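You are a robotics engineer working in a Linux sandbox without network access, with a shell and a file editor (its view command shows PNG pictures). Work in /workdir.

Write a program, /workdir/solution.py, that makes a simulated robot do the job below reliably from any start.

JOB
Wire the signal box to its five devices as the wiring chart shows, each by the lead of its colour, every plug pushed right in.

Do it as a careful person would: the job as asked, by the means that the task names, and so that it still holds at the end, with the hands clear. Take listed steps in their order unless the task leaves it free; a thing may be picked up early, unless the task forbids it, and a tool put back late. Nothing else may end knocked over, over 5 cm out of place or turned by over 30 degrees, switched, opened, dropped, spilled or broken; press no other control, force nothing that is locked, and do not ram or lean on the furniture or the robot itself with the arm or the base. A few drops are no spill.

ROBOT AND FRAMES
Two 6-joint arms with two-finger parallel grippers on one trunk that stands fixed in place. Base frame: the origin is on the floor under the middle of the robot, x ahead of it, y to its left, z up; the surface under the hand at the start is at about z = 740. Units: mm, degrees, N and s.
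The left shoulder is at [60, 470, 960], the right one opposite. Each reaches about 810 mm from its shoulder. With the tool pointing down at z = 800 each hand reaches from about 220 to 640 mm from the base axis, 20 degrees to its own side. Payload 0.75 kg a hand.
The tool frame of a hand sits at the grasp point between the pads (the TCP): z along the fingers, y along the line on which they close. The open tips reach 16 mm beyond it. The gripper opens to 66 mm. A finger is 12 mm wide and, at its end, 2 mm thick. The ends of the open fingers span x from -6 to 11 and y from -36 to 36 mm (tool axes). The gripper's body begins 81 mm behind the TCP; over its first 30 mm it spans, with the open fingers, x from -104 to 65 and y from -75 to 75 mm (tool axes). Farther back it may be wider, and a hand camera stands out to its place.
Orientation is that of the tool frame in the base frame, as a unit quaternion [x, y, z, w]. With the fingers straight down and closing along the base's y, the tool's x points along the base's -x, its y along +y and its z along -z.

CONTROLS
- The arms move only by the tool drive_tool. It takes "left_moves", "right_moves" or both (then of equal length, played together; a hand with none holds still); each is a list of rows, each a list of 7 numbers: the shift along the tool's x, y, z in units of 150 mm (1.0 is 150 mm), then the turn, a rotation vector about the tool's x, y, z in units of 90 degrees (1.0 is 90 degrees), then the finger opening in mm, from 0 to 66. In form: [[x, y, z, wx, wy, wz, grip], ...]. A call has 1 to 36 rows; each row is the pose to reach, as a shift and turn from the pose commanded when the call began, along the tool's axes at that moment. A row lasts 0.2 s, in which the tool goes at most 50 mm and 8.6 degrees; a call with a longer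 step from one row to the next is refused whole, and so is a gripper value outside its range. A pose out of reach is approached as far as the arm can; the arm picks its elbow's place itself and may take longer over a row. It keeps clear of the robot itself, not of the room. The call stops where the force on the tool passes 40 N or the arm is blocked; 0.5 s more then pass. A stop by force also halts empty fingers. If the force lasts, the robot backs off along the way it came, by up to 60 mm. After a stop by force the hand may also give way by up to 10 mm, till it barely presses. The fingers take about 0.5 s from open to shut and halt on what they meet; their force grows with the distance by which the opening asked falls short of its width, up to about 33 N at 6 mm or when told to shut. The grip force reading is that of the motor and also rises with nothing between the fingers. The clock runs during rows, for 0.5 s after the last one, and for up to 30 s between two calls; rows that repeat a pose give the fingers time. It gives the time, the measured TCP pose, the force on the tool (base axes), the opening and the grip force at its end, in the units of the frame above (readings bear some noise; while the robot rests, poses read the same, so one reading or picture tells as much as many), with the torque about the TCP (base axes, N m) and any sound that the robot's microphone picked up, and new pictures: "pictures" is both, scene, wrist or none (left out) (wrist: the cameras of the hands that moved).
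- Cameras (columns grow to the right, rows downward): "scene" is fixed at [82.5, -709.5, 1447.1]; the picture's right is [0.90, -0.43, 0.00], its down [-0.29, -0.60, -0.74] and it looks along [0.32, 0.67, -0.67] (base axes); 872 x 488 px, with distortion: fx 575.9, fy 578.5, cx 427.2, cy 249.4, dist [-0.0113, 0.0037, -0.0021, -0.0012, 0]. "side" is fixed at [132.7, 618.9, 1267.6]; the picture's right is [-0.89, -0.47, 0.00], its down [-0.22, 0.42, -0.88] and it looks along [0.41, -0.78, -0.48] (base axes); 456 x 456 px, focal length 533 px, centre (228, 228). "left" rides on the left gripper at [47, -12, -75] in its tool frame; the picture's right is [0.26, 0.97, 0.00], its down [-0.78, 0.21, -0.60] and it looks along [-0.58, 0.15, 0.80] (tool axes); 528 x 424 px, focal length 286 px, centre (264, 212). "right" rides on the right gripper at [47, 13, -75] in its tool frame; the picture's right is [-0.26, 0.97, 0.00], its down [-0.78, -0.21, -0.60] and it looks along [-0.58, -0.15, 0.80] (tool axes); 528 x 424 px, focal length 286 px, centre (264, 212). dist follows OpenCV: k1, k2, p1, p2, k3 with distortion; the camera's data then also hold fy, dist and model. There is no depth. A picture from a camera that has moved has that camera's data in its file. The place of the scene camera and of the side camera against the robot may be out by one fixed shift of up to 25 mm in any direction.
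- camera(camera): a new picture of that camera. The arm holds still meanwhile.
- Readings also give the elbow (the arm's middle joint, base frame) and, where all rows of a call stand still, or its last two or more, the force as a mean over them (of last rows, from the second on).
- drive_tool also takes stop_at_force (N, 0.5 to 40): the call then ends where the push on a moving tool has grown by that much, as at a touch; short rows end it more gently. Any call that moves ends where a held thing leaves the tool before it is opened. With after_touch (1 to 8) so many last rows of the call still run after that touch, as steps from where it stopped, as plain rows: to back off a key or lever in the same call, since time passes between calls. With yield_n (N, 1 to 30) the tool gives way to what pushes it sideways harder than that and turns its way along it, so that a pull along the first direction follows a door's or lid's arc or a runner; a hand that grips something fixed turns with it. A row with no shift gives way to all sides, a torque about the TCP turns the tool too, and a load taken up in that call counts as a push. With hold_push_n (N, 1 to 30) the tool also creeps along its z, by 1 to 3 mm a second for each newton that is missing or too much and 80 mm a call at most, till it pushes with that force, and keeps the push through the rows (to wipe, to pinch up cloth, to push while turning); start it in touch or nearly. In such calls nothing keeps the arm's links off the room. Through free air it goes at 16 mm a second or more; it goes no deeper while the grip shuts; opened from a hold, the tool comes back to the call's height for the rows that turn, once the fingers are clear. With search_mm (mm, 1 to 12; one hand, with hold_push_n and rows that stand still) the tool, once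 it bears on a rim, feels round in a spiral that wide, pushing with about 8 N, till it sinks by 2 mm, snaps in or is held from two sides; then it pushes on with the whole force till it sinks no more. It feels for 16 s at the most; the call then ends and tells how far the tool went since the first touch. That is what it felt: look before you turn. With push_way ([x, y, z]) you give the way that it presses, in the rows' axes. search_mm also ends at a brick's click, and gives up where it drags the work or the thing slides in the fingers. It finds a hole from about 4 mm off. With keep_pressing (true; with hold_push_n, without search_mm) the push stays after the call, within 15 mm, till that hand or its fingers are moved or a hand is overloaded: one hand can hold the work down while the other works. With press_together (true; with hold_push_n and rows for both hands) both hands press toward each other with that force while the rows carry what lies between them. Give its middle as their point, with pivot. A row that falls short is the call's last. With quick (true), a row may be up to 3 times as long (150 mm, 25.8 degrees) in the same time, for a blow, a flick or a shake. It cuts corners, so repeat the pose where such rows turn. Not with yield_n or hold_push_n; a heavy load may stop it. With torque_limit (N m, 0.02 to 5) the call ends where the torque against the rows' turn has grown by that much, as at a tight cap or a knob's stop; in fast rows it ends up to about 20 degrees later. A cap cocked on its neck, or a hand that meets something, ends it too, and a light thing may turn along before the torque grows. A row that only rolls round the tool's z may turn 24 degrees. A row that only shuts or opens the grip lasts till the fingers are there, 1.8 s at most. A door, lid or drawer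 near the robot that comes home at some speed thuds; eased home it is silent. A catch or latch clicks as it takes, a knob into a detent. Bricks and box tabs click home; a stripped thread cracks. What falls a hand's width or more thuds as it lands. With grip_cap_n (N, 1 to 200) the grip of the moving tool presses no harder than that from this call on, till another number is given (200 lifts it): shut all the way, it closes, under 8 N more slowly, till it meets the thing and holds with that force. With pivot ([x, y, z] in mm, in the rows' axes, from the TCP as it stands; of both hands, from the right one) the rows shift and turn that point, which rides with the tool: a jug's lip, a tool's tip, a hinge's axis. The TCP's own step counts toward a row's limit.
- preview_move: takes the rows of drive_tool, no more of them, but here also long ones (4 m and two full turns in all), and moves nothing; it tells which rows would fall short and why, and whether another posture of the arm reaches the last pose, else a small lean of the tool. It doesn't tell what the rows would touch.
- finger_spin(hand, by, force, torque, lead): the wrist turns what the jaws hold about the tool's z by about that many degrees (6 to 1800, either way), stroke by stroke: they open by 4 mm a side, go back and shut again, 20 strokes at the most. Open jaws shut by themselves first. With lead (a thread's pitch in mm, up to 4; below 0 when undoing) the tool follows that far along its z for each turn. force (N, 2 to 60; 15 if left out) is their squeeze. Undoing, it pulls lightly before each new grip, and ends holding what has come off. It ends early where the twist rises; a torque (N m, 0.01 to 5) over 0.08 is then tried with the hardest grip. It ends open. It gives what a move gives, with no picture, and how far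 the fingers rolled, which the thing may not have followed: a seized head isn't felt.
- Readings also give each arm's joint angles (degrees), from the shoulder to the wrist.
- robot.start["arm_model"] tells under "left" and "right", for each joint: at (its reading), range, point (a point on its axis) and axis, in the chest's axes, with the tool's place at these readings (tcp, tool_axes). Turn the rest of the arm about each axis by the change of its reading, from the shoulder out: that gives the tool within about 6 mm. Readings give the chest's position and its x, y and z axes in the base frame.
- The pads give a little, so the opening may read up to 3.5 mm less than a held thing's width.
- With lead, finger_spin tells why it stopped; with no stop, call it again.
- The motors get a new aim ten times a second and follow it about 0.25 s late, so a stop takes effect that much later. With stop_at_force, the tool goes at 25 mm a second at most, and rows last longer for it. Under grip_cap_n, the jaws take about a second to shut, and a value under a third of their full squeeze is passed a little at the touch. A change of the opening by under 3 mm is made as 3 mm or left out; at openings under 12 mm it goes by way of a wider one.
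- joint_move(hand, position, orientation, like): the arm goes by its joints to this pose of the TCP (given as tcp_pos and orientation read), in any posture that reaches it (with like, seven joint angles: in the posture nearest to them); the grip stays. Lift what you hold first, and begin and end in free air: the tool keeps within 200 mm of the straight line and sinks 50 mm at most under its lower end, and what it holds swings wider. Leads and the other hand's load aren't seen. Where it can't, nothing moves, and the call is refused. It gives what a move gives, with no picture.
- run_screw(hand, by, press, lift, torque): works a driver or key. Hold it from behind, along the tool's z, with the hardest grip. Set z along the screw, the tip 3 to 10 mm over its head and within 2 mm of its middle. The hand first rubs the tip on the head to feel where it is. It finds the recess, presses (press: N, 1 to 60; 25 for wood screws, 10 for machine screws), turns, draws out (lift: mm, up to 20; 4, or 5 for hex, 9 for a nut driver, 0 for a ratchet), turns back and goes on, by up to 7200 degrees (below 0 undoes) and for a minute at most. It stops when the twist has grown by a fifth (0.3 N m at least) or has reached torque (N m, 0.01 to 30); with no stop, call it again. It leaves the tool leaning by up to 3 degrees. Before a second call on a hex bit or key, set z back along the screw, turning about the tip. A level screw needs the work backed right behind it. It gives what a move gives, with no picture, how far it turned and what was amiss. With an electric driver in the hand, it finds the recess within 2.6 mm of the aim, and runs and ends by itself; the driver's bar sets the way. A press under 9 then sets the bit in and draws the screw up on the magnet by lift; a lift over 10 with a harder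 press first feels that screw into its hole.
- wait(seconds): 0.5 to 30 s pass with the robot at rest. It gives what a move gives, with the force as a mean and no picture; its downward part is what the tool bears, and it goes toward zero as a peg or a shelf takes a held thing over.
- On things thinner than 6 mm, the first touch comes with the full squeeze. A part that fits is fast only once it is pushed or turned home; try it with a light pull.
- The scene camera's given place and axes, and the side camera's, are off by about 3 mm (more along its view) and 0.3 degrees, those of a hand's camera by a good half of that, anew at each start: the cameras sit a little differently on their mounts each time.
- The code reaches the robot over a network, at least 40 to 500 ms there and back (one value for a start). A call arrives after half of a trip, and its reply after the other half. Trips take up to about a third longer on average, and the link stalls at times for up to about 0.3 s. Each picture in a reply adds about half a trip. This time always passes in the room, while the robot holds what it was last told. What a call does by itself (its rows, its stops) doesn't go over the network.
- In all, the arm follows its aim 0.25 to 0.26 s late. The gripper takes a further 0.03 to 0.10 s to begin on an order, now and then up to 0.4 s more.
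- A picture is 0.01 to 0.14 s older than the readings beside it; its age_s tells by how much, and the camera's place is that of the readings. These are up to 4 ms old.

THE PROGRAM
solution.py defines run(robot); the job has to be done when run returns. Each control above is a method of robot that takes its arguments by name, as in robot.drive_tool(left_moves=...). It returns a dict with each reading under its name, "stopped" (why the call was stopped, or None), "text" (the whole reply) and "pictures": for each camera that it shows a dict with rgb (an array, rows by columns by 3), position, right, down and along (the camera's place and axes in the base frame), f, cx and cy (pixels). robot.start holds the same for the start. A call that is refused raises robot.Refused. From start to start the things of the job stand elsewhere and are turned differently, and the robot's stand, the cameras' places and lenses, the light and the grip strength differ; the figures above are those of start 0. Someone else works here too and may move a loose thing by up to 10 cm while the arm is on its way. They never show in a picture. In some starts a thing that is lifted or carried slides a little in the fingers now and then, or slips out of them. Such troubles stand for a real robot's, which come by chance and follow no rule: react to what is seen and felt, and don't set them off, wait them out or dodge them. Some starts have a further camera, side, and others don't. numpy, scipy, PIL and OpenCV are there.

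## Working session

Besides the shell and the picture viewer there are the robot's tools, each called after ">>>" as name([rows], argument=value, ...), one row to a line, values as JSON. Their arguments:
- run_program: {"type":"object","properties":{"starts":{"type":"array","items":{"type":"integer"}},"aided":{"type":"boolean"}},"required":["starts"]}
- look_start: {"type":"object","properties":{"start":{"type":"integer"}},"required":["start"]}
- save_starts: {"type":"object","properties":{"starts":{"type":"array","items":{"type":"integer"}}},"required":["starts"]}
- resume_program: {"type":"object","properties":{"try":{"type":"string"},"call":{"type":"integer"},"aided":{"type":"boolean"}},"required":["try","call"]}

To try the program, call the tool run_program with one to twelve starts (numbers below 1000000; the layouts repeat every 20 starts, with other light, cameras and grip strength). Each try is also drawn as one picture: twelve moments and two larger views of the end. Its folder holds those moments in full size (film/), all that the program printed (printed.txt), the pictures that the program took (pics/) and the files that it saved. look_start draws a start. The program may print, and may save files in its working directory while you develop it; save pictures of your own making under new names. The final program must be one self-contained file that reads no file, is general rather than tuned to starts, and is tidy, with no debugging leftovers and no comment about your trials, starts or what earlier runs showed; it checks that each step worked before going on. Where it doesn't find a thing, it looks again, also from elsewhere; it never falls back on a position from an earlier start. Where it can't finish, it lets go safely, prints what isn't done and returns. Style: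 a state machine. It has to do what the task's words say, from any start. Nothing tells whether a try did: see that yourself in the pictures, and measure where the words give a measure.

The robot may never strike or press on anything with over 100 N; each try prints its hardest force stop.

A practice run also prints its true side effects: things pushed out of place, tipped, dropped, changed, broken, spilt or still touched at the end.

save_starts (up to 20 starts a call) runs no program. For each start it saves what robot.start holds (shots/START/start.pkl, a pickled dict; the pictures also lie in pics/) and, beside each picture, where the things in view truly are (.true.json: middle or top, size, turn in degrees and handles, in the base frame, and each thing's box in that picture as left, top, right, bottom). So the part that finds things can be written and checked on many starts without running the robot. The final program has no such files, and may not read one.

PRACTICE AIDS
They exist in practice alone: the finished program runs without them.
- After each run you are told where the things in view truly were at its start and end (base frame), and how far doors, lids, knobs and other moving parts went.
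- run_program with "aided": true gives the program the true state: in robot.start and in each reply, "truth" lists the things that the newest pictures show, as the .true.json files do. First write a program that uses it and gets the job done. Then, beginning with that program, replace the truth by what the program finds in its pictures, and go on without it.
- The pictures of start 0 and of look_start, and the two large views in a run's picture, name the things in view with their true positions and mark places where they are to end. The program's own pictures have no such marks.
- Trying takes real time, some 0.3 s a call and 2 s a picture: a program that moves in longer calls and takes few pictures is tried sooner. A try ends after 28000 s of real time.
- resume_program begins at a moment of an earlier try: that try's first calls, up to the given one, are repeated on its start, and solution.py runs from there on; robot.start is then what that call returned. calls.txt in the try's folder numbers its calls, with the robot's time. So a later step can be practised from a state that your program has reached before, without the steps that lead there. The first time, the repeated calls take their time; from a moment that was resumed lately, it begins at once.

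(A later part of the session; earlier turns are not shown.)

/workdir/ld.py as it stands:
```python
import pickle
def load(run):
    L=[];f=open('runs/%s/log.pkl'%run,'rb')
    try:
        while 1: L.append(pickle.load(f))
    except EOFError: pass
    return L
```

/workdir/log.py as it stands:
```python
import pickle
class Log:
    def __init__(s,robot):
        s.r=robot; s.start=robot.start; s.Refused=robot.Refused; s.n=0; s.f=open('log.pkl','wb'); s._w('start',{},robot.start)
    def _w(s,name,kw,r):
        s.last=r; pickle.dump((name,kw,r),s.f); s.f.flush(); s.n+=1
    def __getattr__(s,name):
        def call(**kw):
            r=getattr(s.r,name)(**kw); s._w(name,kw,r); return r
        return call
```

>>> run_program(starts=[242,262,282,302,322,223,243,263], aided=true)

```text
start 242: the program ran to its end; ended at 694 s after 370 calls; force stops 0; side effects: none; picture: runs/027_start242/film.png
truly, at the start (base frame, mm): green lead middle [290.0, 190.0, 743.0]; green plug middle [422.0, 167.0, 748.0], turned -114.0 degrees; green plug middle [396.0, 107.0, 748.0], turned -114.0 degrees; yellow lead middle [351.0, 26.0, 743.0]; yellow plug middle [476.0, 75.0, 748.0], turned -83.0 degrees; yellow plug middle [484.0, 9.0, 748.0], turned -83.0 degrees; blue lead middle [360.0, -271.0, 744.0]; blue plug middle [490.0, -245.0, 748.0], turned -93.0 degrees; blue plug middle [491.0, -302.0, 748.0], turned -90.0 degrees; orange lead middle [352.0, -210.0, 744.0]; orange plug middle [462.0, -132.0, 748.0], turned -68.0 degrees; orange plug middle [484.0, -192.0, 748.0], turned -69.0 degrees; red lead middle [370.0, -457.0, 743.0]; red plug middle [498.0, -417.0, 748.0], turned -87.0 degrees; red plug middle [502.0, -483.0, 748.0], turned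 -87.0 degrees
truly, at the end (base frame, mm): green lead middle [406.0, 8.0, 763.0]; green plug middle [533.0, 60.0, 783.0], turned -90.0 degrees; green plug middle [533.0, -40.0, 782.0], turned -90.0 degrees; yellow lead middle [425.0, 16.0, 761.0]; yellow plug middle [533.0, 150.0, 782.0], turned -90.0 degrees; yellow plug middle [533.0, -120.0, 782.0], turned -90.0 degrees; blue lead middle [473.0, -243.0, 781.0]; blue plug middle [533.0, -81.0, 782.0], turned -86.0 degrees; blue plug middle [533.0, -290.0, 782.0], turned -90.0 degrees; orange lead middle [414.0, -273.0, 755.0]; orange plug middle [533.0, -200.0, 781.0], turned -90.0 degrees; orange plug middle [533.0, -365.0, 782.0], turned -91.0 degrees; red lead middle [447.0, -322.0, 766.0]; red plug middle [533.0, -160.0, 782.0], turned -89.0 degrees; red plug middle [533.0, -440.0, 782.0], turned -90.0 degrees
END 10 371 calls

start 262: the program ran to its end; ended at 599 s after 350 calls; force stops 0; side effects: none; picture: runs/027_start262/film.png
truly, at the start (base frame, mm): green lead middle [290.0, 190.0, 743.0]; green plug middle [422.0, 167.0, 748.0], turned -114.0 degrees; green plug middle [396.0, 107.0, 748.0], turned -114.0 degrees; yellow lead middle [351.0, 26.0, 743.0]; yellow plug middle [476.0, 75.0, 748.0], turned -83.0 degrees; yellow plug middle [484.0, 9.0, 748.0], turned -83.0 degrees; blue lead middle [360.0, -271.0, 744.0]; blue plug middle [490.0, -245.0, 748.0], turned -93.0 degrees; blue plug middle [491.0, -302.0, 748.0], turned -90.0 degrees; orange lead middle [352.0, -210.0, 744.0]; orange plug middle [462.0, -132.0, 748.0], turned -68.0 degrees; orange plug middle [484.0, -192.0, 748.0], turned -69.0 degrees; red lead middle [370.0, -457.0, 743.0]; red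 plug middle [498.0, -417.0, 748.0], turned -87.0 degrees; red plug middle [502.0, -483.0, 748.0], turned -87.0 degrees; wiring chart middle [762.0, -119.0, 908.0], turned -92.0 degrees
truly, at the end (base frame, mm): green lead middle [405.0, 10.0, 763.0]; green plug middle [533.0, 60.0, 783.0], turned -90.0 degrees; green plug middle [533.0, -39.0, 782.0], turned -93.0 degrees; yellow lead middle [425.0, 15.0, 761.0]; yellow plug middle [533.0, 150.0, 782.0], turned -90.0 degrees; yellow plug middle [533.0, -120.0, 782.0], turned -90.0 degrees; blue lead middle [469.0, -237.0, 780.0]; blue plug middle [533.0, -80.0, 782.0], turned -90.0 degrees; blue plug middle [533.0, -290.0, 782.0], turned -90.0 degrees; orange lead middle [413.0, -271.0, 757.0]; orange plug middle [533.0, -200.0, 781.0], turned -90.0 degrees; orange plug middle [533.0, -365.0, 782.0], turned -90.0 degrees; red lead middle [442.0, -320.0, 765.0]; red plug middle [533.0, -160.0, 782.0], turned -90.0 degrees; red plug middle [534.0, -440.0, 782.0], turned -90.0 degrees
END 10 351 calls

start 282: the program ran to its end; ended at 638 s after 381 calls; force stops 0; side effects: none; picture: runs/027_start282/film.png
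truly, at the start (base frame, mm): green lead middle [290.0, 190.0, 743.0]; green plug middle [422.0, 167.0, 748.0], turned -114.0 degrees; green plug middle [396.0, 107.0, 748.0], turned -114.0 degrees; yellow lead middle [351.0, 26.0, 743.0]; yellow plug middle [476.0, 75.0, 748.0], turned -83.0 degrees; yellow plug middle [484.0, 9.0, 748.0], turned -83.0 degrees; blue lead middle [360.0, -271.0, 744.0]; blue plug middle [490.0, -245.0, 748.0], turned -93.0 degrees; blue plug middle [491.0, -302.0, 748.0], turned -90.0 degrees; orange lead middle [352.0, -210.0, 744.0]; orange plug middle [462.0, -132.0, 748.0], turned -68.0 degrees; orange plug middle [484.0, -192.0, 748.0], turned -69.0 degrees; red lead middle [370.0, -457.0, 743.0]; red plug middle [498.0, -417.0, 748.0], turned -87.0 degrees; red plug middle [502.0, -483.0, 748.0], turned -87.0 degrees; wiring chart middle [762.0, -119.0, 908.0], turned -92.0 degrees
truly, at the end (base frame, mm): green lead middle [406.0, 8.0, 762.0]; green plug middle [533.0, 60.0, 782.0], turned -90.0 degrees; green plug middle [534.0, -40.0, 782.0], turned -90.0 degrees; yellow lead middle [425.0, 14.0, 761.0]; yellow plug middle [533.0, 150.0, 782.0], turned -89.0 degrees; yellow plug middle [533.0, -120.0, 782.0], turned -89.0 degrees; blue lead middle [470.0, -238.0, 781.0]; blue plug middle [533.0, -80.0, 782.0], turned -89.0 degrees; blue plug middle [533.0, -290.0, 782.0], turned -90.0 degrees; orange lead middle [414.0, -271.0, 757.0]; orange plug middle [533.0, -200.0, 781.0], turned -90.0 degrees; orange plug middle [533.0, -365.0, 782.0], turned -91.0 degrees; red lead middle [444.0, -320.0, 766.0]; red plug middle [533.0, -160.0, 782.0], turned -90.0 degrees; red plug middle [533.0, -440.0, 782.0], turned -90.0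 degrees
END 10 382 calls

start 302: the program ran to its end; ended at 604 s after 330 calls; force stops 0; side effects: none; picture: runs/027_start302/film.png
truly, at the start (base frame, mm): green lead middle [290.0, 190.0, 743.0]; green plug middle [422.0, 167.0, 748.0], turned -114.0 degrees; green plug middle [396.0, 107.0, 748.0], turned -114.0 degrees; yellow lead middle [351.0, 26.0, 743.0]; yellow plug middle [476.0, 75.0, 748.0], turned -83.0 degrees; yellow plug middle [484.0, 9.0, 748.0], turned -83.0 degrees; blue lead middle [360.0, -271.0, 744.0]; blue plug middle [490.0, -245.0, 748.0], turned -93.0 degrees; blue plug middle [491.0, -302.0, 748.0], turned -90.0 degrees; orange lead middle [352.0, -210.0, 744.0]; orange plug middle [462.0, -132.0, 748.0], turned -68.0 degrees; orange plug middle [484.0, -192.0, 748.0], turned -69.0 degrees; red lead middle [370.0, -457.0, 743.0]; red plug middle [498.0, -417.0, 748.0], turned -87.0 degrees; red plug middle [502.0, -483.0, 748.0], turned -87.0 degrees
truly, at the end (base frame, mm): green lead middle [406.0, 10.0, 763.0]; green plug middle [533.0, 60.0, 782.0], turned -91.0 degrees; green plug middle [533.0, -40.0, 783.0], turned -90.0 degrees; yellow lead middle [425.0, 15.0, 762.0]; yellow plug middle [533.0, 150.0, 782.0], turned -90.0 degrees; yellow plug middle [533.0, -120.0, 782.0], turned -90.0 degrees; blue lead middle [470.0, -242.0, 781.0]; blue plug middle [532.0, -81.0, 782.0], turned -86.0 degrees; blue plug middle [533.0, -290.0, 782.0], turned -90.0 degrees; orange lead middle [413.0, -272.0, 757.0]; orange plug middle [533.0, -200.0, 781.0], turned -89.0 degrees; orange plug middle [533.0, -365.0, 782.0], turned -90.0 degrees; red lead middle [444.0, -321.0, 766.0]; red plug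 middle [533.0, -160.0, 782.0], turned -90.0 degrees; red plug middle [533.0, -440.0, 782.0], turned -90.0 degrees
END 10 331 calls

start 322: the program ran to its end; ended at 644 s after 389 calls; force stops 0; side effects: none; picture: runs/027_start322/film.png
truly, at the start (base frame, mm): green lead middle [290.0, 190.0, 743.0]; green plug middle [422.0, 167.0, 748.0], turned -114.0 degrees; green plug middle [396.0, 107.0, 748.0], turned -114.0 degrees; yellow lead middle [351.0, 26.0, 743.0]; yellow plug middle [476.0, 75.0, 748.0], turned -83.0 degrees; yellow plug middle [484.0, 9.0, 748.0], turned -83.0 degrees; blue lead middle [360.0, -271.0, 744.0]; blue plug middle [490.0, -245.0, 748.0], turned -93.0 degrees; blue plug middle [491.0, -302.0, 748.0], turned -90.0 degrees; orange lead middle [352.0, -210.0, 744.0]; orange plug middle [462.0, -132.0, 748.0], turned -68.0 degrees; orange plug middle [484.0, -192.0, 748.0], turned -69.0 degrees; red lead middle [370.0, -457.0, 743.0]; red plug middle [498.0, -417.0, 748.0], turned -87.0 degrees; red plug middle [502.0, -483.0, 748.0], turned -87.0 degrees; wiring chart middle [762.0, -119.0, 908.0], turned -92.0 degrees
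truly, at the end (base frame, mm): green lead middle [406.0, 8.0, 763.0]; green plug middle [533.0, 60.0, 782.0], turned -90.0 degrees; green plug middle [533.0, -40.0, 782.0], turned -90.0 degrees; yellow lead middle [425.0, 14.0, 761.0]; yellow plug middle [533.0, 150.0, 782.0], turned -90.0 degrees; yellow plug middle [533.0, -120.0, 782.0], turned -90.0 degrees; blue lead middle [470.0, -237.0, 780.0]; blue plug middle [533.0, -80.0, 782.0], turned -90.0 degrees; blue plug middle [533.0, -290.0, 782.0], turned -90.0 degrees; orange lead middle [414.0, -269.0, 758.0]; orange plug middle [533.0, -200.0, 782.0], turned -90.0 degrees; orange plug middle [533.0, -365.0, 782.0], turned -91.0 degrees; red lead middle [442.0, -320.0, 766.0]; red plug middle [533.0, -160.0, 782.0], turned -89.0 degrees; red plug middle [533.0, -440.0, 782.0], turned -91.0 degrees
END 10 390 calls

start 223: the program ran to its end; ended at 787 s after 518 calls; force stops 0; side effects: none; picture: runs/027_start223/film.png
truly, at the start (base frame, mm): green lead middle [364.0, 185.0, 743.0]; green plug middle [488.0, 236.0, 748.0], turned -82.0 degrees; green plug middle [498.0, 170.0, 748.0], turned -82.0 degrees; yellow lead middle [324.0, 50.0, 743.0]; yellow plug middle [456.0, 79.0, 748.0], turned -92.0 degrees; yellow plug middle [454.0, 13.0, 748.0], turned -92.0 degrees; blue lead middle [380.0, -265.0, 744.0]; blue plug middle [498.0, -240.0, 748.0], turned -101.0 degrees; blue plug middle [521.0, -303.0, 748.0], turned -96.0 degrees; orange lead middle [327.0, -198.0, 743.0]; orange plug middle [433.0, -113.0, 748.0], turned -64.0 degrees; orange plug middle [456.0, -170.0, 748.0], turned -67.0 degrees; red lead middle [353.0, -456.0, 743.0]; red plug middle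 [481.0, -416.0, 748.0], turned -87.0 degrees; red plug middle [485.0, -482.0, 748.0], turned -87.0 degrees; wiring chart middle [753.0, -106.0, 908.0], turned -89.0 degrees
truly, at the end (base frame, mm): green lead middle [406.0, 8.0, 762.0]; green plug middle [533.0, 60.0, 782.0], turned -90.0 degrees; green plug middle [533.0, -40.0, 782.0], turned -91.0 degrees; yellow lead middle [426.0, 13.0, 759.0]; yellow plug middle [533.0, 150.0, 781.0], turned -91.0 degrees; yellow plug middle [533.0, -120.0, 783.0], turned -90.0 degrees; blue lead middle [415.0, -195.0, 760.0]; blue plug middle [533.0, -80.0, 782.0], turned -90.0 degrees; blue plug middle [533.0, -290.0, 782.0], turned -90.0 degrees; orange lead middle [435.0, -280.0, 771.0]; orange plug middle [533.0, -200.0, 781.0], turned -90.0 degrees; orange plug middle [533.0, -365.0, 782.0], turned -91.0 degrees; red lead middle [426.0, -299.0, 765.0]; red plug middle [533.0, -160.0, 783.0], turned -90.0 degrees; red plug middle [533.0, -440.0, 782.0], turned -91.0 degrees
END 10 519 calls

start 243: the program ran to its end; ended at 567 s after 361 calls; force stops 0; side effects: none; picture: runs/027_start243/film.png
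truly, at the start (base frame, mm): green lead middle [364.0, 185.0, 743.0]; green plug middle [488.0, 236.0, 748.0], turned -82.0 degrees; green plug middle [498.0, 171.0, 748.0], turned -82.0 degrees; yellow lead middle [324.0, 50.0, 743.0]; yellow plug middle [456.0, 79.0, 748.0], turned -92.0 degrees; yellow plug middle [454.0, 13.0, 748.0], turned -92.0 degrees; blue lead middle [380.0, -265.0, 744.0]; blue plug middle [498.0, -239.0, 748.0], turned -101.0 degrees; blue plug middle [521.0, -303.0, 748.0], turned -96.0 degrees; orange lead middle [327.0, -197.0, 743.0]; orange plug middle [433.0, -113.0, 748.0], turned -64.0 degrees; orange plug middle [457.0, -170.0, 748.0], turned -67.0 degrees; red lead middle [353.0, -456.0, 743.0]; red plug middle [481.0, -415.0, 748.0], turned -87.0 degrees; red plug middle [485.0, -481.0, 748.0], turned -87.0 degrees; wiring chart middle [753.0, -106.0, 908.0], turned -89.0 degrees
truly, at the end (base frame, mm): green lead middle [406.0, 7.0, 761.0]; green plug middle [533.0, 60.0, 782.0], turned -90.0 degrees; green plug middle [533.0, -40.0, 782.0], turned -90.0 degrees; yellow lead middle [425.0, 14.0, 762.0]; yellow plug middle [533.0, 150.0, 782.0], turned -89.0 degrees; yellow plug middle [534.0, -120.0, 782.0], turned -90.0 degrees; blue lead middle [415.0, -194.0, 760.0]; blue plug middle [534.0, -80.0, 782.0], turned -90.0 degrees; blue plug middle [534.0, -290.0, 782.0], turned -90.0 degrees; orange lead middle [436.0, -279.0, 770.0]; orange plug middle [533.0, -200.0, 781.0], turned -90.0 degrees; orange plug middle [534.0, -364.0, 782.0], turned -91.0 degrees; red lead middle [426.0, -300.0, 764.0]; red plug middle [533.0, -160.0, 782.0], turned -90.0 degrees; red plug middle [534.0, -440.0, 782.0], turned -90.0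 degrees
END 10 362 calls

start 263: the program ran to its end; ended at 580 s after 343 calls; force stops 0; side effects: none; picture: runs/027_start263/film.png
truly, at the start (base frame, mm): green lead middle [364.0, 185.0, 743.0]; green plug middle [488.0, 236.0, 748.0], turned -82.0 degrees; green plug middle [498.0, 170.0, 748.0], turned -82.0 degrees; yellow lead middle [324.0, 50.0, 743.0]; yellow plug middle [456.0, 79.0, 748.0], turned -92.0 degrees; yellow plug middle [454.0, 13.0, 748.0], turned -92.0 degrees; blue lead middle [380.0, -265.0, 744.0]; blue plug middle [498.0, -240.0, 748.0], turned -101.0 degrees; blue plug middle [521.0, -303.0, 748.0], turned -96.0 degrees; orange lead middle [327.0, -198.0, 743.0]; orange plug middle [433.0, -113.0, 748.0], turned -64.0 degrees; orange plug middle [456.0, -170.0, 748.0], turned -67.0 degrees; red lead middle [353.0, -456.0, 743.0]; red plug middle [481.0, -416.0, 748.0], turned -87.0 degrees; red plug middle [485.0, -482.0, 748.0], turned -87.0 degrees; wiring chart middle [753.0, -106.0, 908.0], turned -89.0 degrees
truly, at the end (base frame, mm): green lead middle [406.0, 9.0, 762.0]; green plug middle [533.0, 60.0, 782.0], turned -91.0 degrees; green plug middle [533.0, -40.0, 782.0], turned -90.0 degrees; yellow lead middle [425.0, 14.0, 762.0]; yellow plug middle [533.0, 150.0, 782.0], turned -90.0 degrees; yellow plug middle [533.0, -120.0, 782.0], turned -90.0 degrees; blue lead middle [414.0, -191.0, 760.0]; blue plug middle [533.0, -80.0, 782.0], turned -90.0 degrees; blue plug middle [533.0, -290.0, 782.0], turned -91.0 degrees; orange lead middle [444.0, -277.0, 772.0]; orange plug middle [533.0, -200.0, 782.0], turned -90.0 degrees; orange plug middle [533.0, -365.0, 782.0], turned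 -91.0 degrees; red lead middle [426.0, -300.0, 764.0]; red plug middle [533.0, -160.0, 782.0], turned -90.0 degrees; red plug middle [533.0, -440.0, 782.0], turned -90.0 degrees
END 10 344 calls
```

```bash
cd /workdir; for s in 302 242 223; do echo "== $s"; grep -E 'approach .*> (plan|tug)|plan  .*spot|TROUBLE|put_aside +[0-9]|tug  |search +[0-9]|gap .*None|gap 2|inspect +[0-9]' runs/027_start$s/states.txt | sed -E 's/ +[0-9.]+s >/ >/; s/ +/ /g; s/own [0-9.]+//; s/approach [0-9]c > plan//' | cut -c1-120 ; done; python - <<'E'
from ld import load
L=load('027_start302');last=None
for i,(n,a,r) in enumerate(L):
    h=[l for l in r.get('text','').split('\n') if l.startswith('heard')]
    t=[(x['centre'],x['yaw'],x['tilt']) for x in r.get('truth',[]) if x['name']=='blue plug' and abs(x['centre'][1]+80)<10 and x['centre'][0]>520]
    if t and t!=last: print(i,h,t);last=t
E
ls runs/027_start302/pics/*.png | tail -12
```

```text
== 302
 9 r  orange->5 [ 464 -131] 21  pinch [ 0 0 0 0]
 35 r  yellow->3 [ 487 8] 7  pinch [ 0 0 0 0]
 63 l  green->1 [ 397 106] -23  pinch [ 0 0 0 0]
 90 l  yellow->DOOR [ 478 75] 33  pinch [ 0 0 5 0]
117 l  green->CHUCK [ 428 168] 52  pinch [ 0 0 0 0]
146 r  blue->2 [ 492 -245] -3  pinch [ 0 0 0 0]
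 gap 2 -0.6
175 r  blue->AIR [ 493 -302] -32  pinch [ 0 0 0 0]
202 r  orange->LAMP [ 520 -199] 11  pinch [ 7 62 1 26]
202 r plan 0c > grasp tilt 20 where -45.0 spot [ 420. -110.] 34
222 r  red->4 [ 499 -416] 3  pinch [ 0 0 6 0]
249 r  red->STOP [ 492 -458] -56  pinch [ 0 0 1 0]
276 r  orange->LAMP [368 -93] 107  pinch [ 0 95 0 53]
304 r inspect 4c > regrasp 
 gap 2 -0.3
327 l inspect 11c > None 
== 242
 9 r  orange->5 [ 460 -132] 22  pinch [ 0 0 0 0]
 35 r  yellow->3 [ 482 8] 7  pinch [ 0 0 0 0]
 62 l  green->1 [ 397 106] -23  pinch [ 0 0 0 0]
 89 l  yellow->DOOR [ 477 75] 33  pinch [ 0 0 0 0]
115 l  green->CHUCK [ 429 168] 53  pinch [ 0 0 0 0]
143 r  blue->2 [ 491 -245] -3  pinch [ 0 0 0 0]
 gap 2 -1.0
173 r  blue->AIR [ 493 -302] -32  pinch [ 0 0 0 0]
199 r  orange->LAMP [ 520 -199] 11  pinch [ 4 63 2 32]
199 r plan 0c > grasp tilt 20 where -45.0 spot [ 420. -110.] 34
219 r  red->4 [ 499 -416] 3  pinch [ 0 0 3 0]
252 r  red->STOP [ 488 -452] -55  pinch [ 0 0 2 0]
279 r  orange->LAMP [373 -95] 105  pinch [ 0 96 0 41]
305 r inspect 1c > regrasp 
321 r inspect 4c > regrasp 
 gap 2 -0.5
344 l inspect 11c > regrasp 
 gap 2 -0.7
367 r inspect 11c > None 
== 223
 10 r  orange->5 [ 428 -111] 26  AHEAD pinch [ 0 0 0 0]
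 10 r plan 0c > grasp tilt 20 where -9.5 spot [400. -80.] 34
 28 r  blue->2 [ 493 -238] -12  pinch [ 0 0 0 0]
 gap 2 -1.3
 56 r  orange->5 [400 -80] 34  pinch [ 0 3 0 39]
 82 r  orange->LAMP [ 462 -173] 34  pinch [ 14 33 11 21]
 82 r plan 0c > grasp tilt 20 where -9.5 spot [ 450. -130.] 34
101 r  orange->LAMP [ 464 -116] 55  pinch [ 0 0 0 0]
127 r  red->4 [ 475 -414] 3  pinch [ 0 0 0 0]
154 r  red->STOP [ 469 -455] -56  pinch [ 0 0 0 0]
181 r  yellow->3 [ 448 14] -2  pinch [ 0 0 0 0]
211 l  green->1 [ 496 171] 8  pinch [ 0 0 6 0]
237 l  yellow->DOOR [ 452 81] 40  pinch [ 0 0 0 0]
263 l  green->CHUCK [ 471 215] 53  pinch [ 0 0 0 0]
272 grasp TROUBLE Trouble('the left arm was stopped in row 6 (left hand): the held thing left the tool; the commanded po
279 r  blue->AIR [ 488 -309] -18  pinch [ 0 4 0 59]
307 l  green->CHUCK [ 485 179] 43  pinch [ 14 78 0 72]
317 grasp TROUBLE Trouble('the left arm was stopped in row 6 (left hand): the held thing left the tool; the commanded po
323 l  green->CHUCK [ 464 140] 37  CROSSED pinch [ 58 62 63 53]
323 l plan 0c > tug 
335 l tug 12c > let_go at [ 383.1 78.7 748. ] w 3.2
340 l  green->CHUCK [ 411 115] 50  pinch [ 0 5 0 7]
365 l inspect 1c > regrasp 
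378 l inspect 1c > regrasp 
 gap 2 -1.2
392 r inspect 2c > regrasp 
 gap 2 -1.2
405 r inspect 1c > regrasp 
418 r inspect 1c > regrasp 
431 r inspect 1c > regrasp 
444 r inspect 1c > regrasp 
457 r inspect 1c > regrasp 
470 r inspect 1c > regrasp 
 gap 2 -1.2
492 l inspect 10c > regrasp 
 gap 2 -1.3
515 r inspect 11c > None 
164 [] [([523.0, -80.0, 782.0], -90.0, 91)]
165 [] [([524.0, -80.0, 782.0], -90.0, 91)]
166 [] [([527.0, -80.0, 781.0], -90.0, 92)]
167 [] [([529.0, -80.0, 781.0], -90.0, 91)]
168 ['heard: snap'] [([533.0, -80.0, 782.0], -90.0, 92)]
170 [] [([533.0, -80.0, 782.0], -89.0, 91)]
286 [] [([532.0, -82.0, 782.0], -83.0, 89)]
287 [] [([532.0, -82.0, 782.0], -84.0, 90)]
288 [] [([532.0, -81.0, 782.0], -85.0, 90)]
289 [] [([532.0, -81.0, 782.0], -86.0, 90)]
runs/027_start302/pics/349_right.png
runs/027_start302/pics/362_right.png
runs/027_start302/pics/363_right.png
runs/027_start302/pics/364_right.png
runs/027_start302/pics/365_right.png
runs/027_start302/pics/366_right.png
runs/027_start302/pics/367_right.png
runs/027_start302/pics/368_right.png
runs/027_start302/pics/369_right.png
runs/027_start302/pics/371_left.png
runs/027_start302/pics/373_left.png
runs/027_start302/pics/374_left.png
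```

View /workdir/runs/027_start302/film.png

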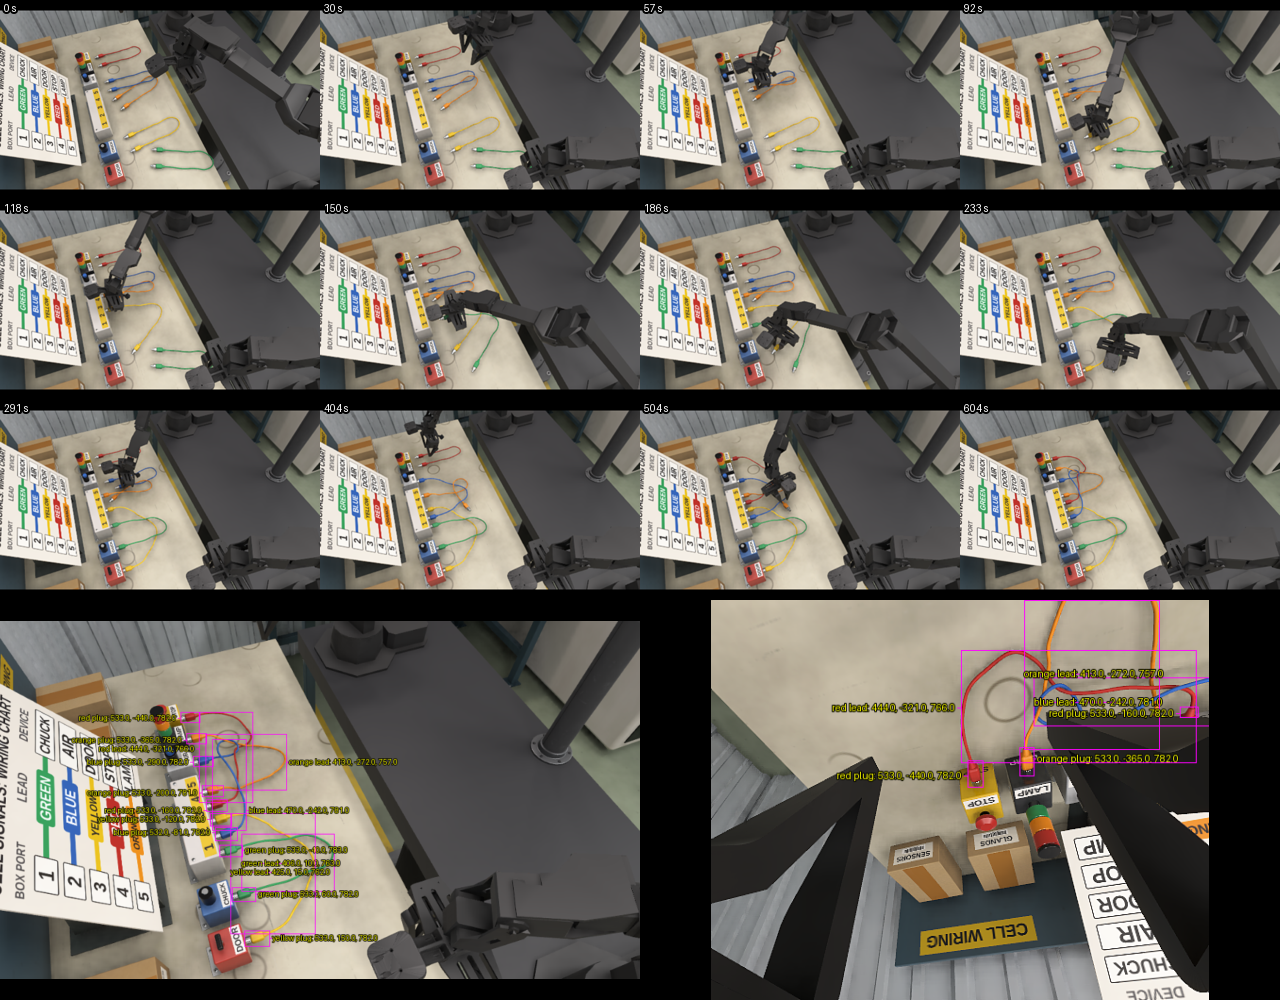

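```bash
cd /workdir; ls; wc -l src/*.py; cat mk.sh
```

```text
__pycache__
a1.py
a2.py
a3.pkl
a3.py
a4.py
a5.pkl
a5.py
a6.py
a7.pkl
a7.py
aims.pkl
aims.py
ba0.py
ba1.py
c1.py
c2.py
c3.py
c5.py
c6.py
c7.py
cols.pkl
dev.py
devlib.py
e1.py
e2.py
e3.py
e4.py
e5.py
e6.py
e7.py
ed.py
ev.py
fe.py
film.py
fitk.py
font.py
g1.py
g2.py
g3.py
geo.py
h1.py
h2.py
h3.py
h4.py
j1.py
j2.py
j3.py
j4.py
j5.py
j6.py
j7.py
jump.py
l1.py
ld.py
loc.py
locs.pkl
log.py
m1.py
m2.py
mk.sh
odd.py
off.py
old
own.py
p1.py
pa.py
pics
probe7.py
runs
s1.py
s2.py
s3.py
sheet.py
shots
show.py
solution.py
src
start0
states.txt
t1.py
t2.py
t3.py
t4.py
t5.py
t6.py
t7.py
top.py
tr.py
v
x1.py
x2.py
  164 src/a_head.py
  251 src/b_row.py
  321 src/c_plug.py
   46 src/d_chart.py
  121 src/e_arm.py
  570 src/f_job.py
 1473 total
#!/bin/sh
cd /workdir; if [ "$1" = final ]; then cat src/*.py > solution.py; else cat src/*.py log.py dev.py $1 > solution.py; fi; python -m py_compile solution.py && wc -l solution.py
```

```bash
cd /workdir; sed -n 1,420p src/f_job.py
```

```text
# ------------------------------------------------------------------ the job

OUTLOOKS = {  # x, y, z, heading and tilt of the hand
    'left': [(400, 200, 900, 0, 10), (400, 60, 930, -15, 5), (430, 110, 860, -5, 20)],
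    'right': [(400, -420, 900, 0, 10), (400, -270, 930, 15, 5), (400, -130, 890, 10, 15), (335, -140, 1010, 5, 22)]}
CHART_OUTLOOKS = [(370, -130, 1000, 15, 22), (370, -130, 1000, -5, 22), (400, -90, 1020, 25, 25), (400, -190, 1020, -10, 25)]
RESTS = {'left': (330, 330, 1000, 0, 10), 'right': (330, -420, 1000, 0, 10)}
AIMING_TILTS = (20, 24, 13)     # at which the hand's camera sees both the held plug and its socket
TILTS = AIMING_TILTS + (30, 5, -8, -20)
ROLL = 20.0             # about the pin, toward the shoulder, for a socket that is else too far
FINGER_REACH = 18.5     # of the closed tips below the grasp point
HAND_CORNERS = np.array([(x, side * y, z) for side in (-1, 1)
                         for x, y, z in ((-104, 25, -81), (65, 25, -81), (0, 75, -81), (-12, 48, -55), (-6, 16, 18))])
PROBES = np.array([(0, y, z) for y in np.linspace(-4, 4, 21) for z in np.linspace(-6, 6, 31)])
PLUG_WIDTH = 16.8       # a wider grip has the plug on edge, or a lead with it
TRIES = 24              # for each socket


def grasp_pose(plug, tilt, where=BODY):
    R = plug.axes @ hand_axes(0, tilt)
    return plug.along(where) + R[:, 2] * (FINGER_REACH - PLUG_HALF) / (R[:, 2] @ plug.axes[:, 2]), R


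def outlook_pose(outlook):
    return np.array(outlook[:3], float), hand_axes(*outlook[3:])


class Job:
    """The state machine: each state does one step, checks it and returns the next state."""

    def __init__(self, robot):
        self.robot = robot
        self.arms = [Arm(robot, 'left'), Arm(robot, 'right')]
        self.row, self.bench = Row(self.arms), Bench()
        self.wanted = {}                            # the colour for each socket
        self.seated = {}                            # the sockets that are done, with the gap last seen at each
        self.latched = set()                        # the sockets at which the plug was heard to snap in
        self.ways = {}                              # the arm, tilt and roll with which each socket is served
        self.count = Counter()
        self.grasps = []                            # each plug as it lay when it was gripped, and where
        self.arm = self.arms[0]                     # the arm at work; the other one rests
        self.plug = self.socket = None              # the task in hand
        self.keep_off = []                          # courses of leads from which the plug is to be taken away
        self.where = self.tilt = self.spot = None   # how it is gripped, and where it is to be laid
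        self.held = self.hole = None                # the plug in the hand's frame; the socket's mouth

    def run(self):
        state = self.survey
        while state:
            try:
                state = state()
            except (Trouble, self.robot.Refused, np.linalg.LinAlgError, cv2.error):
                state = self.recover if self.again('trouble', 60) else None
        self.finish()

    # ---- helpers

    def again(self, what, limit):
        """Counts a try; tells whether it is within the limit."""
        self.count[what] += 1
        return self.count[what] <= limit

    def once(self, what, socket):
        """Whether this is asked for the first time since the socket was last tried."""
        return self.again((what, socket, self.count[socket]), 1)

    def use(self, arm):
        if arm is not self.arm:
            self.arm.move(*outlook_pose(RESTS[self.arm.side]))
            self.arm = arm

    def look(self, p, R):
        self.arm.opening = WIDE
        return self.arm.move(p, R, picture=True)

    def study(self, view):
        """Improves the calibration and the knowledge of the table by a new view."""
        for old in self.row.views:
            old.shed()
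        self.row.measure(view)
        self.row.adjust((1, .5))
        self.bench.note(view, self.row.face, {self.wanted[s] for s in self.open_sockets()}, [self.home(s) for s in self.wanted])
        return view

    def open_sockets(self):
        return [s for s in self.wanted if s not in self.seated]

    def home(self, socket, roll=0):
        """The plug as it sits when right in."""
        return Plug(self.wanted[socket], self.row.socket(socket) - X * (PLUG_TIP - PIN_LENGTH), turn(X * roll))

    def tasks(self):
        """The loose plug for each open socket; a lead's ends keep their order, so that it makes no loop."""
        tasks = {}
        for colour in HUES:
            sockets = [s for s in self.open_sockets() if self.wanted[s] == colour]
            plugs = self.bench.best(colour, len(sockets))
            shifts = np.subtract.outer([p.middle[1] for p in plugs], [self.row.socket(s)[1] for s in sockets])
            tasks.update((sockets[j], plugs[i]) for i, j in zip(*linear_sum_assignment(shifts ** 2)))
        return tasks

    def arms_for(self, point):
        """Both arms, the nearer first."""
        return sorted(self.arms, key=lambda arm: abs(arm.chain.points[1, 1] - point[1]))

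    def clear_of_row(self, p, R):
        """Whether the hand keeps off the housings, their knobs and the lamp's tower."""
        x, y, z = (p + HAND_CORNERS @ R.T - [self.row.face, self.row.y['LAMP'], TABLE]).T
        return np.all((x < -3) | (x < 22) & (z > 86) | (z > np.where(np.abs(y) < 55, 163, 116)))

    def can_work(self, arm, p, R):
        """Whether the hand gets to this pose and can draw back from it."""
        return self.clear_of_row(p, R) and arm.reaches(p, R) and arm.reaches(p - 80 * R[:, 2], R)

    def tilt_for(self, arm, plugs, where=BODY, tilts=TILTS):
        """A tilt at which the arm can hold a plug in all these poses, or None."""
        return next((tilt for tilt in tilts if all(self.can_work(arm, *grasp_pose(plug, tilt, where)) for plug in plugs)), None)

    def way_for(self, plugs, socket, arms):
        """An arm, tilt and roll by which a plug in any of these poses gets to the socket, or None."""
        y = self.row.socket(socket)[1]
        for roll, arm in ((roll, arm) for roll in (0, ROLL) for arm in arms):
            side = np.sign(arm.chain.points[1, 1] - y)
            if not (roll and any(0 < side * (self.row.socket(s)[1] - y) < 60 for s in self.wanted)):
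                tilt = self.tilt_for(arm, plugs + [self.home(socket, -side * roll)], tilts=AIMING_TILTS)
                if tilt:
                    return arm, tilt, -side * roll
        return None

    def hindrance(self, plug, where):
        """How far leads and other plugs are in the way of the fingers at this hold."""
        fingers = [plug.along(where) + side * 13 * plug.axes[:, 1] for side in (-1, 1)]
        others = [other.along(along) for other in self.bench.plugs if other is not plug and other.sure
                  for along in (-15, -4, 7, 17)]
        return (max(0, plug.pinching[where] / HARMLESS - 1)
                + sum(max(0, overhang(self.home(s), plug.along(where)) - 3) for s in self.seated) / 2
                + 3 * any(np.linalg.norm(other - finger) < 10 for other in others for finger in fingers))

    def hindered(self, plug):
        return plug.crossed or self.hindrance(plug, BODY) > 0

    def cost(self, plug, where):
        """The hindrance, and more if the plug is still where it was gripped like this before."""
        failures = sum(hold == where and old.colour == plug.colour and np.linalg.norm(old.middle - plug.middle) < 20
                       for old, hold in self.grasps)
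        return self.hindrance(plug, where) + failures ** 2 + 1.5 * (where != BODY)

    def holding(self):
        return self.arm.opening == SHUT and self.arm.width > (12 if self.where == BODY else .8)

    def check_hold(self):
        if not self.holding():
            raise Trouble('the plug has slipped out')

    def steer(self, tip, force=0, **options):
        """Brings the pin's end to a place with the plug square to the row, pushing it on with a force."""
        return self.arm.move(*self.steering(tip), press=(force * X, tip) if force else None, **options)

    def laying(self, spot):
        """The hand's pose that puts the held plug into this pose."""
        R = spot.axes @ self.held.axes.T
        return spot.middle - R @ self.held.middle, R

    def steering(self, tip):
        return self.laying(Plug(self.held.colour, tip - PLUG_TIP * X, turn(X * self.ways[self.socket][2])))

    def tip(self):
        """The pin's end, counted from the socket's mouth."""
        return self.held.carried(*self.arm.pose()).along(PLUG_TIP) - self.hole

    def inserted(self):
        """Whether the held plug's pin seems nearly all the way in the socket."""
        return self.hole is not None and np.all(np.abs(self.tip() - (PIN_LENGTH + 1.5) * X) < (2.5, 2.5, 3))

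    def gap(self, socket):
        """Looks how far the plug stands out of the socket; None if none is seen there."""
        arm, tilt, roll = self.ways[socket]
        self.use(arm)
        home = self.home(socket, roll)
        p, R = grasp_pose(home, tilt)
        patch = Patch(self.study(self.look(p - 80 * R[:, 2] - 15 * X, R)), home, covered=0)
        guess = max((home.moved(np.r_[-out, np.zeros(5)]) for out in (0, 4, 8)), key=patch.score)
        plug = patch.fit(guess, (5, 1, .5, 0, 1, 3))
        own, bare, _ = patch.shares(plug)
        gap = home.middle[0] - plug.middle[0]
        return gap if own > .5 and bare < .25 and gap < PIN_LENGTH + 1 else None

    def judge(self, socket, limit):
        """Notes the socket as done if its gap is under the limit; else returns the state that pushes again, if any."""
        self.seated.pop(socket, None)
        gap = self.gap(socket)
        if gap is not None and gap < limit:
            self.seated[socket], self.count[socket, 'pushes'] = gap, 0
        elif gap is not None and self.again((socket, 'pushes'), 6):
            _, self.tilt, roll = self.ways[socket]
            self.socket, self.plug = socket, self.home(socket, roll).moved(np.r_[-max(gap, 0), np.zeros(5)])
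            return self.regrasp
        return None

    def doubt_seated(self):
        """Has every seated plug pushed home again at the end, as a lead may have been pulled."""
        self.seated = dict.fromkeys(self.seated, -np.inf)

    def close_on(self, plug, rise=0):
        """Sets the fingers astride the plug, so much higher than usual, and closes them; tells whether they hold it."""
        arm, (p, R) = self.arm, grasp_pose(plug, self.tilt, self.where)
        arm.opening, p = NARROW, p + rise * Z
        for back in (45, 28, 18, 4):
            arm.move(p - back * R[:, 2], R, step=15.)
        if p[2] < TABLE + FINGER_REACH + 1:
            arm.move(p, R, press=(-4 * Z, p))
            arm.relax()
        else:
            arm.move(p, R)
        if (p - arm.pose()[0]) @ R[:, 2] < 8:
            arm.grip(SHUT)
        at, axes = arm.pose()
        middle = plug.middle + axes[:, 1] * ((at - plug.along(self.where)) @ axes[:, 1])
        self.held = Plug(plug.colour, middle, axes @ R.T @ plug.axes).within(at, axes)
        arm.snapped = False
        return self.holding() and arm.width < NARROW - 3

    # ---- states

    def survey(self):
        """Finds the box and the devices and calibrates both arms on them."""
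        if not self.again('survey', 4):
            return None
        shift = (self.count['survey'] - 1) * np.array([-12, 20 * (-1) ** self.count['survey'], 10, 0, 0])
        for arm in self.arms:
            self.use(arm)
            for outlook in OUTLOOKS[arm.side]:
                self.row.search(self.look(*outlook_pose(outlook + shift)))
        if not self.row.y:
            return self.survey
        self.row.calibrate()
        if len(self.row.y) < len(UNITS):
            for view in self.row.views:
                self.row.search(view, calibrated=True)
            self.row.calibrate()
        fitting = [sum((self.row.misses(v) < 1.5).sum() for v in self.row.views if v.arm is arm) for arm in self.arms]
        if len(self.row.y) < len(UNITS) or min(fitting) < 15:
            return self.survey
        for view in self.row.views:
            self.bench.note(view, self.row.face, set(HUES), [])
        return self.learn_wiring

    def learn_wiring(self):
        """Reads the chart, from further places if need be."""
        votes, view = {}, self.row.views[-1]
        for outlook in CHART_OUTLOOKS + [None]:
            read_chart(view, self.row.face, votes)
            wiring = wiring_from(votes)
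            if wiring:
                self.wanted = {socket: colour for colour, sockets in wiring.items() for socket in sockets}
                return self.choose
            view = outlook and self.look(*outlook_pose(outlook))
        return None

    def choose(self):
        """Picks the next socket; a plug that its lead would cover is first taken out of the way."""
        sockets = [s for s in self.open_sockets() if self.count[s] < TRIES]
        tasks = {s: plug for s, plug in self.tasks().items() if s in sockets}
        for self.socket in sockets:
            self.plug = tasks.get(self.socket)
            if self.plug and not self.plug.sure and self.once('peer', self.socket):
                return self.peer
            if not (self.plug and self.plug.sure) and self.once('search', self.socket):
                return self.search
        if not tasks:
            self.count.update({s: 2 for s in sockets})
            return self.choose if sockets else self.inspect
        sequence, done = Sequence({s: self.home(s) for s in self.wanted}, tasks, self.bench.bends), frozenset(self.seated)
        first = min(tasks, key=lambda s: sequence.after(s, done)[0] + .3 * self.count[s]
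                    + .3 * self.hindered(tasks[s]) + (not tasks[s].sure))
        order = sequence.after(first, done)[1]
        self.socket, self.keep_off = first, []
        for i, socket in enumerate(order):
            plug, stages = tasks[socket], (done | {first}, done | set(order[:i]))
            if (i and min(sequence.risk(socket, stage) for stage in stages) > sequence.risk(socket, done) + .6
                    and plug.sure and not self.hindered(plug) and not self.count[socket, 'shifts']):
                self.socket = socket
                self.keep_off = [sequence.course(colour, stage) for stage in stages
                                 for colour, pair in sequence.pairs.items() if pair & stage and colour != plug.colour]
                break
        self.plug = tasks[self.socket]
        return self.approach

    def search(self):
        """Looks for a missing plug in the sockets already tried, then over the table, from other places each time."""
        colour = self.wanted[self.socket]
        for socket in self.open_sockets():
            if socket in self.ways and self.wanted[socket] == colour and self.judge(socket, -np.inf):
                return self.regrasp
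        middle = np.mean([self.row.socket(s)[1] for s in self.wanted if self.wanted[s] == colour])
        x, z, heading = [(350, 930, 0), (420, 880, 20), (300, 900, -20)][self.count[self.socket, 'searches'] % 3]
        self.count[self.socket, 'searches'] += 1
        for y in sorted(range(-520, 300, 115), key=lambda y: abs(y - middle)):
            self.use(self.arms_for((x, y))[0])
            self.study(self.look(*outlook_pose((x, y, z, heading, 5))))
            if sum(p.sure for p in self.bench.best(colour, 2)) >= sum(self.wanted[s] == colour for s in self.open_sockets()):
                break
        return self.choose

    def peer(self):
        """Looks at a half hidden plug from its sides."""
        plug, arm = self.plug, self.arms_for(self.plug.middle)[0]
        for heading in (35, -35):
            aside = Plug(plug.colour, plug.middle, turn(Z * heading))
            tilt = self.tilt_for(arm, [aside], CABLE)
            if tilt:
                self.use(arm)
                p, R = grasp_pose(aside, tilt, CABLE)
                self.study(self.look(p - 95 * R[:, 2], R))
        return self.choose

    def approach(self):
        """Takes a close look at the plug, along the way that the fingers will go."""
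        plug, socket, arms = self.plug, self.socket, self.arms_for(self.row.socket(self.socket))
        way = self.way_for([plug], socket, arms)
        options = ((arm, where, self.tilt_for(arm, [plug], where)) for where in HOLDS for arm in ([way[0]] if way else arms))
        arm, where, tilt = next((option for option in options if option[2]), (None,) * 3)
        if arm is None or not self.again((socket, 'looks', self.count[socket]), 6):
            return self.tug
        self.use(arm)
        p, R = grasp_pose(plug, tilt, where)
        view = self.study(self.look(p - 85 * R[:, 2], R))
        self.bench.forget(plug)
        seen = [p for p in self.bench.plugs if p.colour == plug.colour and p.view is view
                and np.linalg.norm(p.middle - plug.middle) < 25]
        self.plug = next((p for p in seen if p.sure), None)
        if self.plug:
            return self.plan if abs(wrap(self.plug.heading - plug.heading)) < 25 else self.choose
        patch = Patch(view, plug)
        self.plug = Find(patch.fit(plug, (2, 2, 0, 0, 0, 5)), patch)
        if not self.plug.likely:
            return self.choose
        self.plug.sure = plug.sure
        self.bench.plugs = [self.plug] + [p for p in self.bench.plugs if p not in seen]
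        return self.plan

    def plan(self):
        """Decides between taking the plug to its socket and laying it at a better place first."""
        arm, plug, socket = self.arm, self.plug, self.socket
        way = self.way_for([plug], socket, [arm])
        for mate in (self.home(s) for s in self.seated if self.wanted[s] == plug.colour):
            course = np.linspace(mate.middle, mate.along(-130), 20)
            if plug.room(course) < 20 and not self.count[socket, 'shifts']:     # the fingers would catch its own lead
                self.keep_off.append(course)
        for where in sorted(HOLDS, key=lambda where: self.cost(plug, where)):
            if self.cost(plug, where) > 6 + 4 * self.count[socket, 'tugs'] or not self.tilt_for(arm, [plug], where):
                continue
            if where == BODY and way and not self.keep_off:
                self.ways[socket], self.tilt, self.where, self.spot = way, way[1], BODY, None
                return self.grasp
            for spot in self.bench.spots(plug, self.row.face, self.keep_off):
                self.tilt = self.tilt_for(arm, [spot, plug], where)
                strays = [spot.moved(np.array([0, 10, 0, 0, 0, -20]) * side) for side in (-1, 1)]
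                if self.tilt and self.way_for(strays, socket, self.arms):
                    self.where, self.spot = where, spot
                    self.count[socket] += not self.again((socket, 'shifts'), 6)
                    return self.grasp
        return self.tug

    def grasp(self):
        """Takes the plug up from the table, drawing it out first from under what hinders it."""
        arm, plug, hindered = self.arm, self.plug, self.hindered(self.plug)
        beside = plug.pinching[self.where] > HARMLESS
        self.bench.forget(plug)
        self.grasps.append((plug, self.where))
        if (not self.close_on(plug, 6 * (beside and self.where == BODY))
                or beside and arm.width > PLUG_WIDTH and self.again((self.socket, 'pinches'), 2)):
            self.count[self.socket] += 1
            return self.let_go
        if hindered and self.where != NUT:
            p, R = arm.pose()
            arm.move(p + 4 * Z, R)
            arm.move(p + 4 * Z - 35 * turn(Z * np.clip(plug.heading, -45, 45))[:, 0], R, step=10.)
        arm.back_off(70)
        self.check_hold()
        return self.carry if self.spot is None else self.lay_down

    def tug(self):
        """Drags a plug that cannot be gripped where it lies into the open by its lead."""
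        plug = self.plug
        self.bench.forget(plug)
        self.count.update([self.socket, (self.socket, 'tugs'), (self.socket, 'shifts')])
        behind = np.clip(plug.along(-70)[:2], (370, -520), (420, 280))
        self.use(self.arms_for(behind)[0])
        view = self.look(*outlook_pose((behind[0] - 30, behind[1], 900, 0, 5)))
        for piece in sorted(lead_pieces(view, plug), key=lambda piece: self.cost(piece, CABLE)):
            way = piece.along(CABLE) - plug.middle - 80 * X
            drawn = Plug(piece.colour, piece.middle + 70 * way / np.linalg.norm(way), piece.axes)
            for arm in self.arms_for(piece.middle):
                self.tilt, self.where = self.tilt_for(arm, [piece, drawn], CABLE), CABLE
                if self.tilt and self.cost(piece, CABLE) < 10 and drawn.along(CABLE)[0] > 230:
                    self.use(arm)
                    self.grasps.append((piece, CABLE))
                    p, R = grasp_pose(piece, self.tilt, CABLE)
                    arm.move(p - 85 * R[:, 2], R)
                    if self.close_on(piece):
                        self.doubt_seated()
                        arm.move(p + 10 * Z, R)
                        arm.move(p + 10 * Z + drawn.middle - piece.middle, R, step=10.)
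                    return self.let_go
        return self.choose

    def lay_down(self):
        """Lays the plug on the chosen spot."""
        p, R = self.laying(self.spot)
        for height in (65, 20, 6):
            self.arm.move(p + height * Z, R, step=25.)
        if self.arm.pose()[0][2] < p[2] + 12:       # else it already rests on another plug
            self.arm.move(p, R, press=(-2 * Z, p))
        return self.let_go

    def let_go(self):
        """Opens the fingers, rises and looks at what lies there."""
        self.arm.relax()
        self.arm.grip(NARROW)
```

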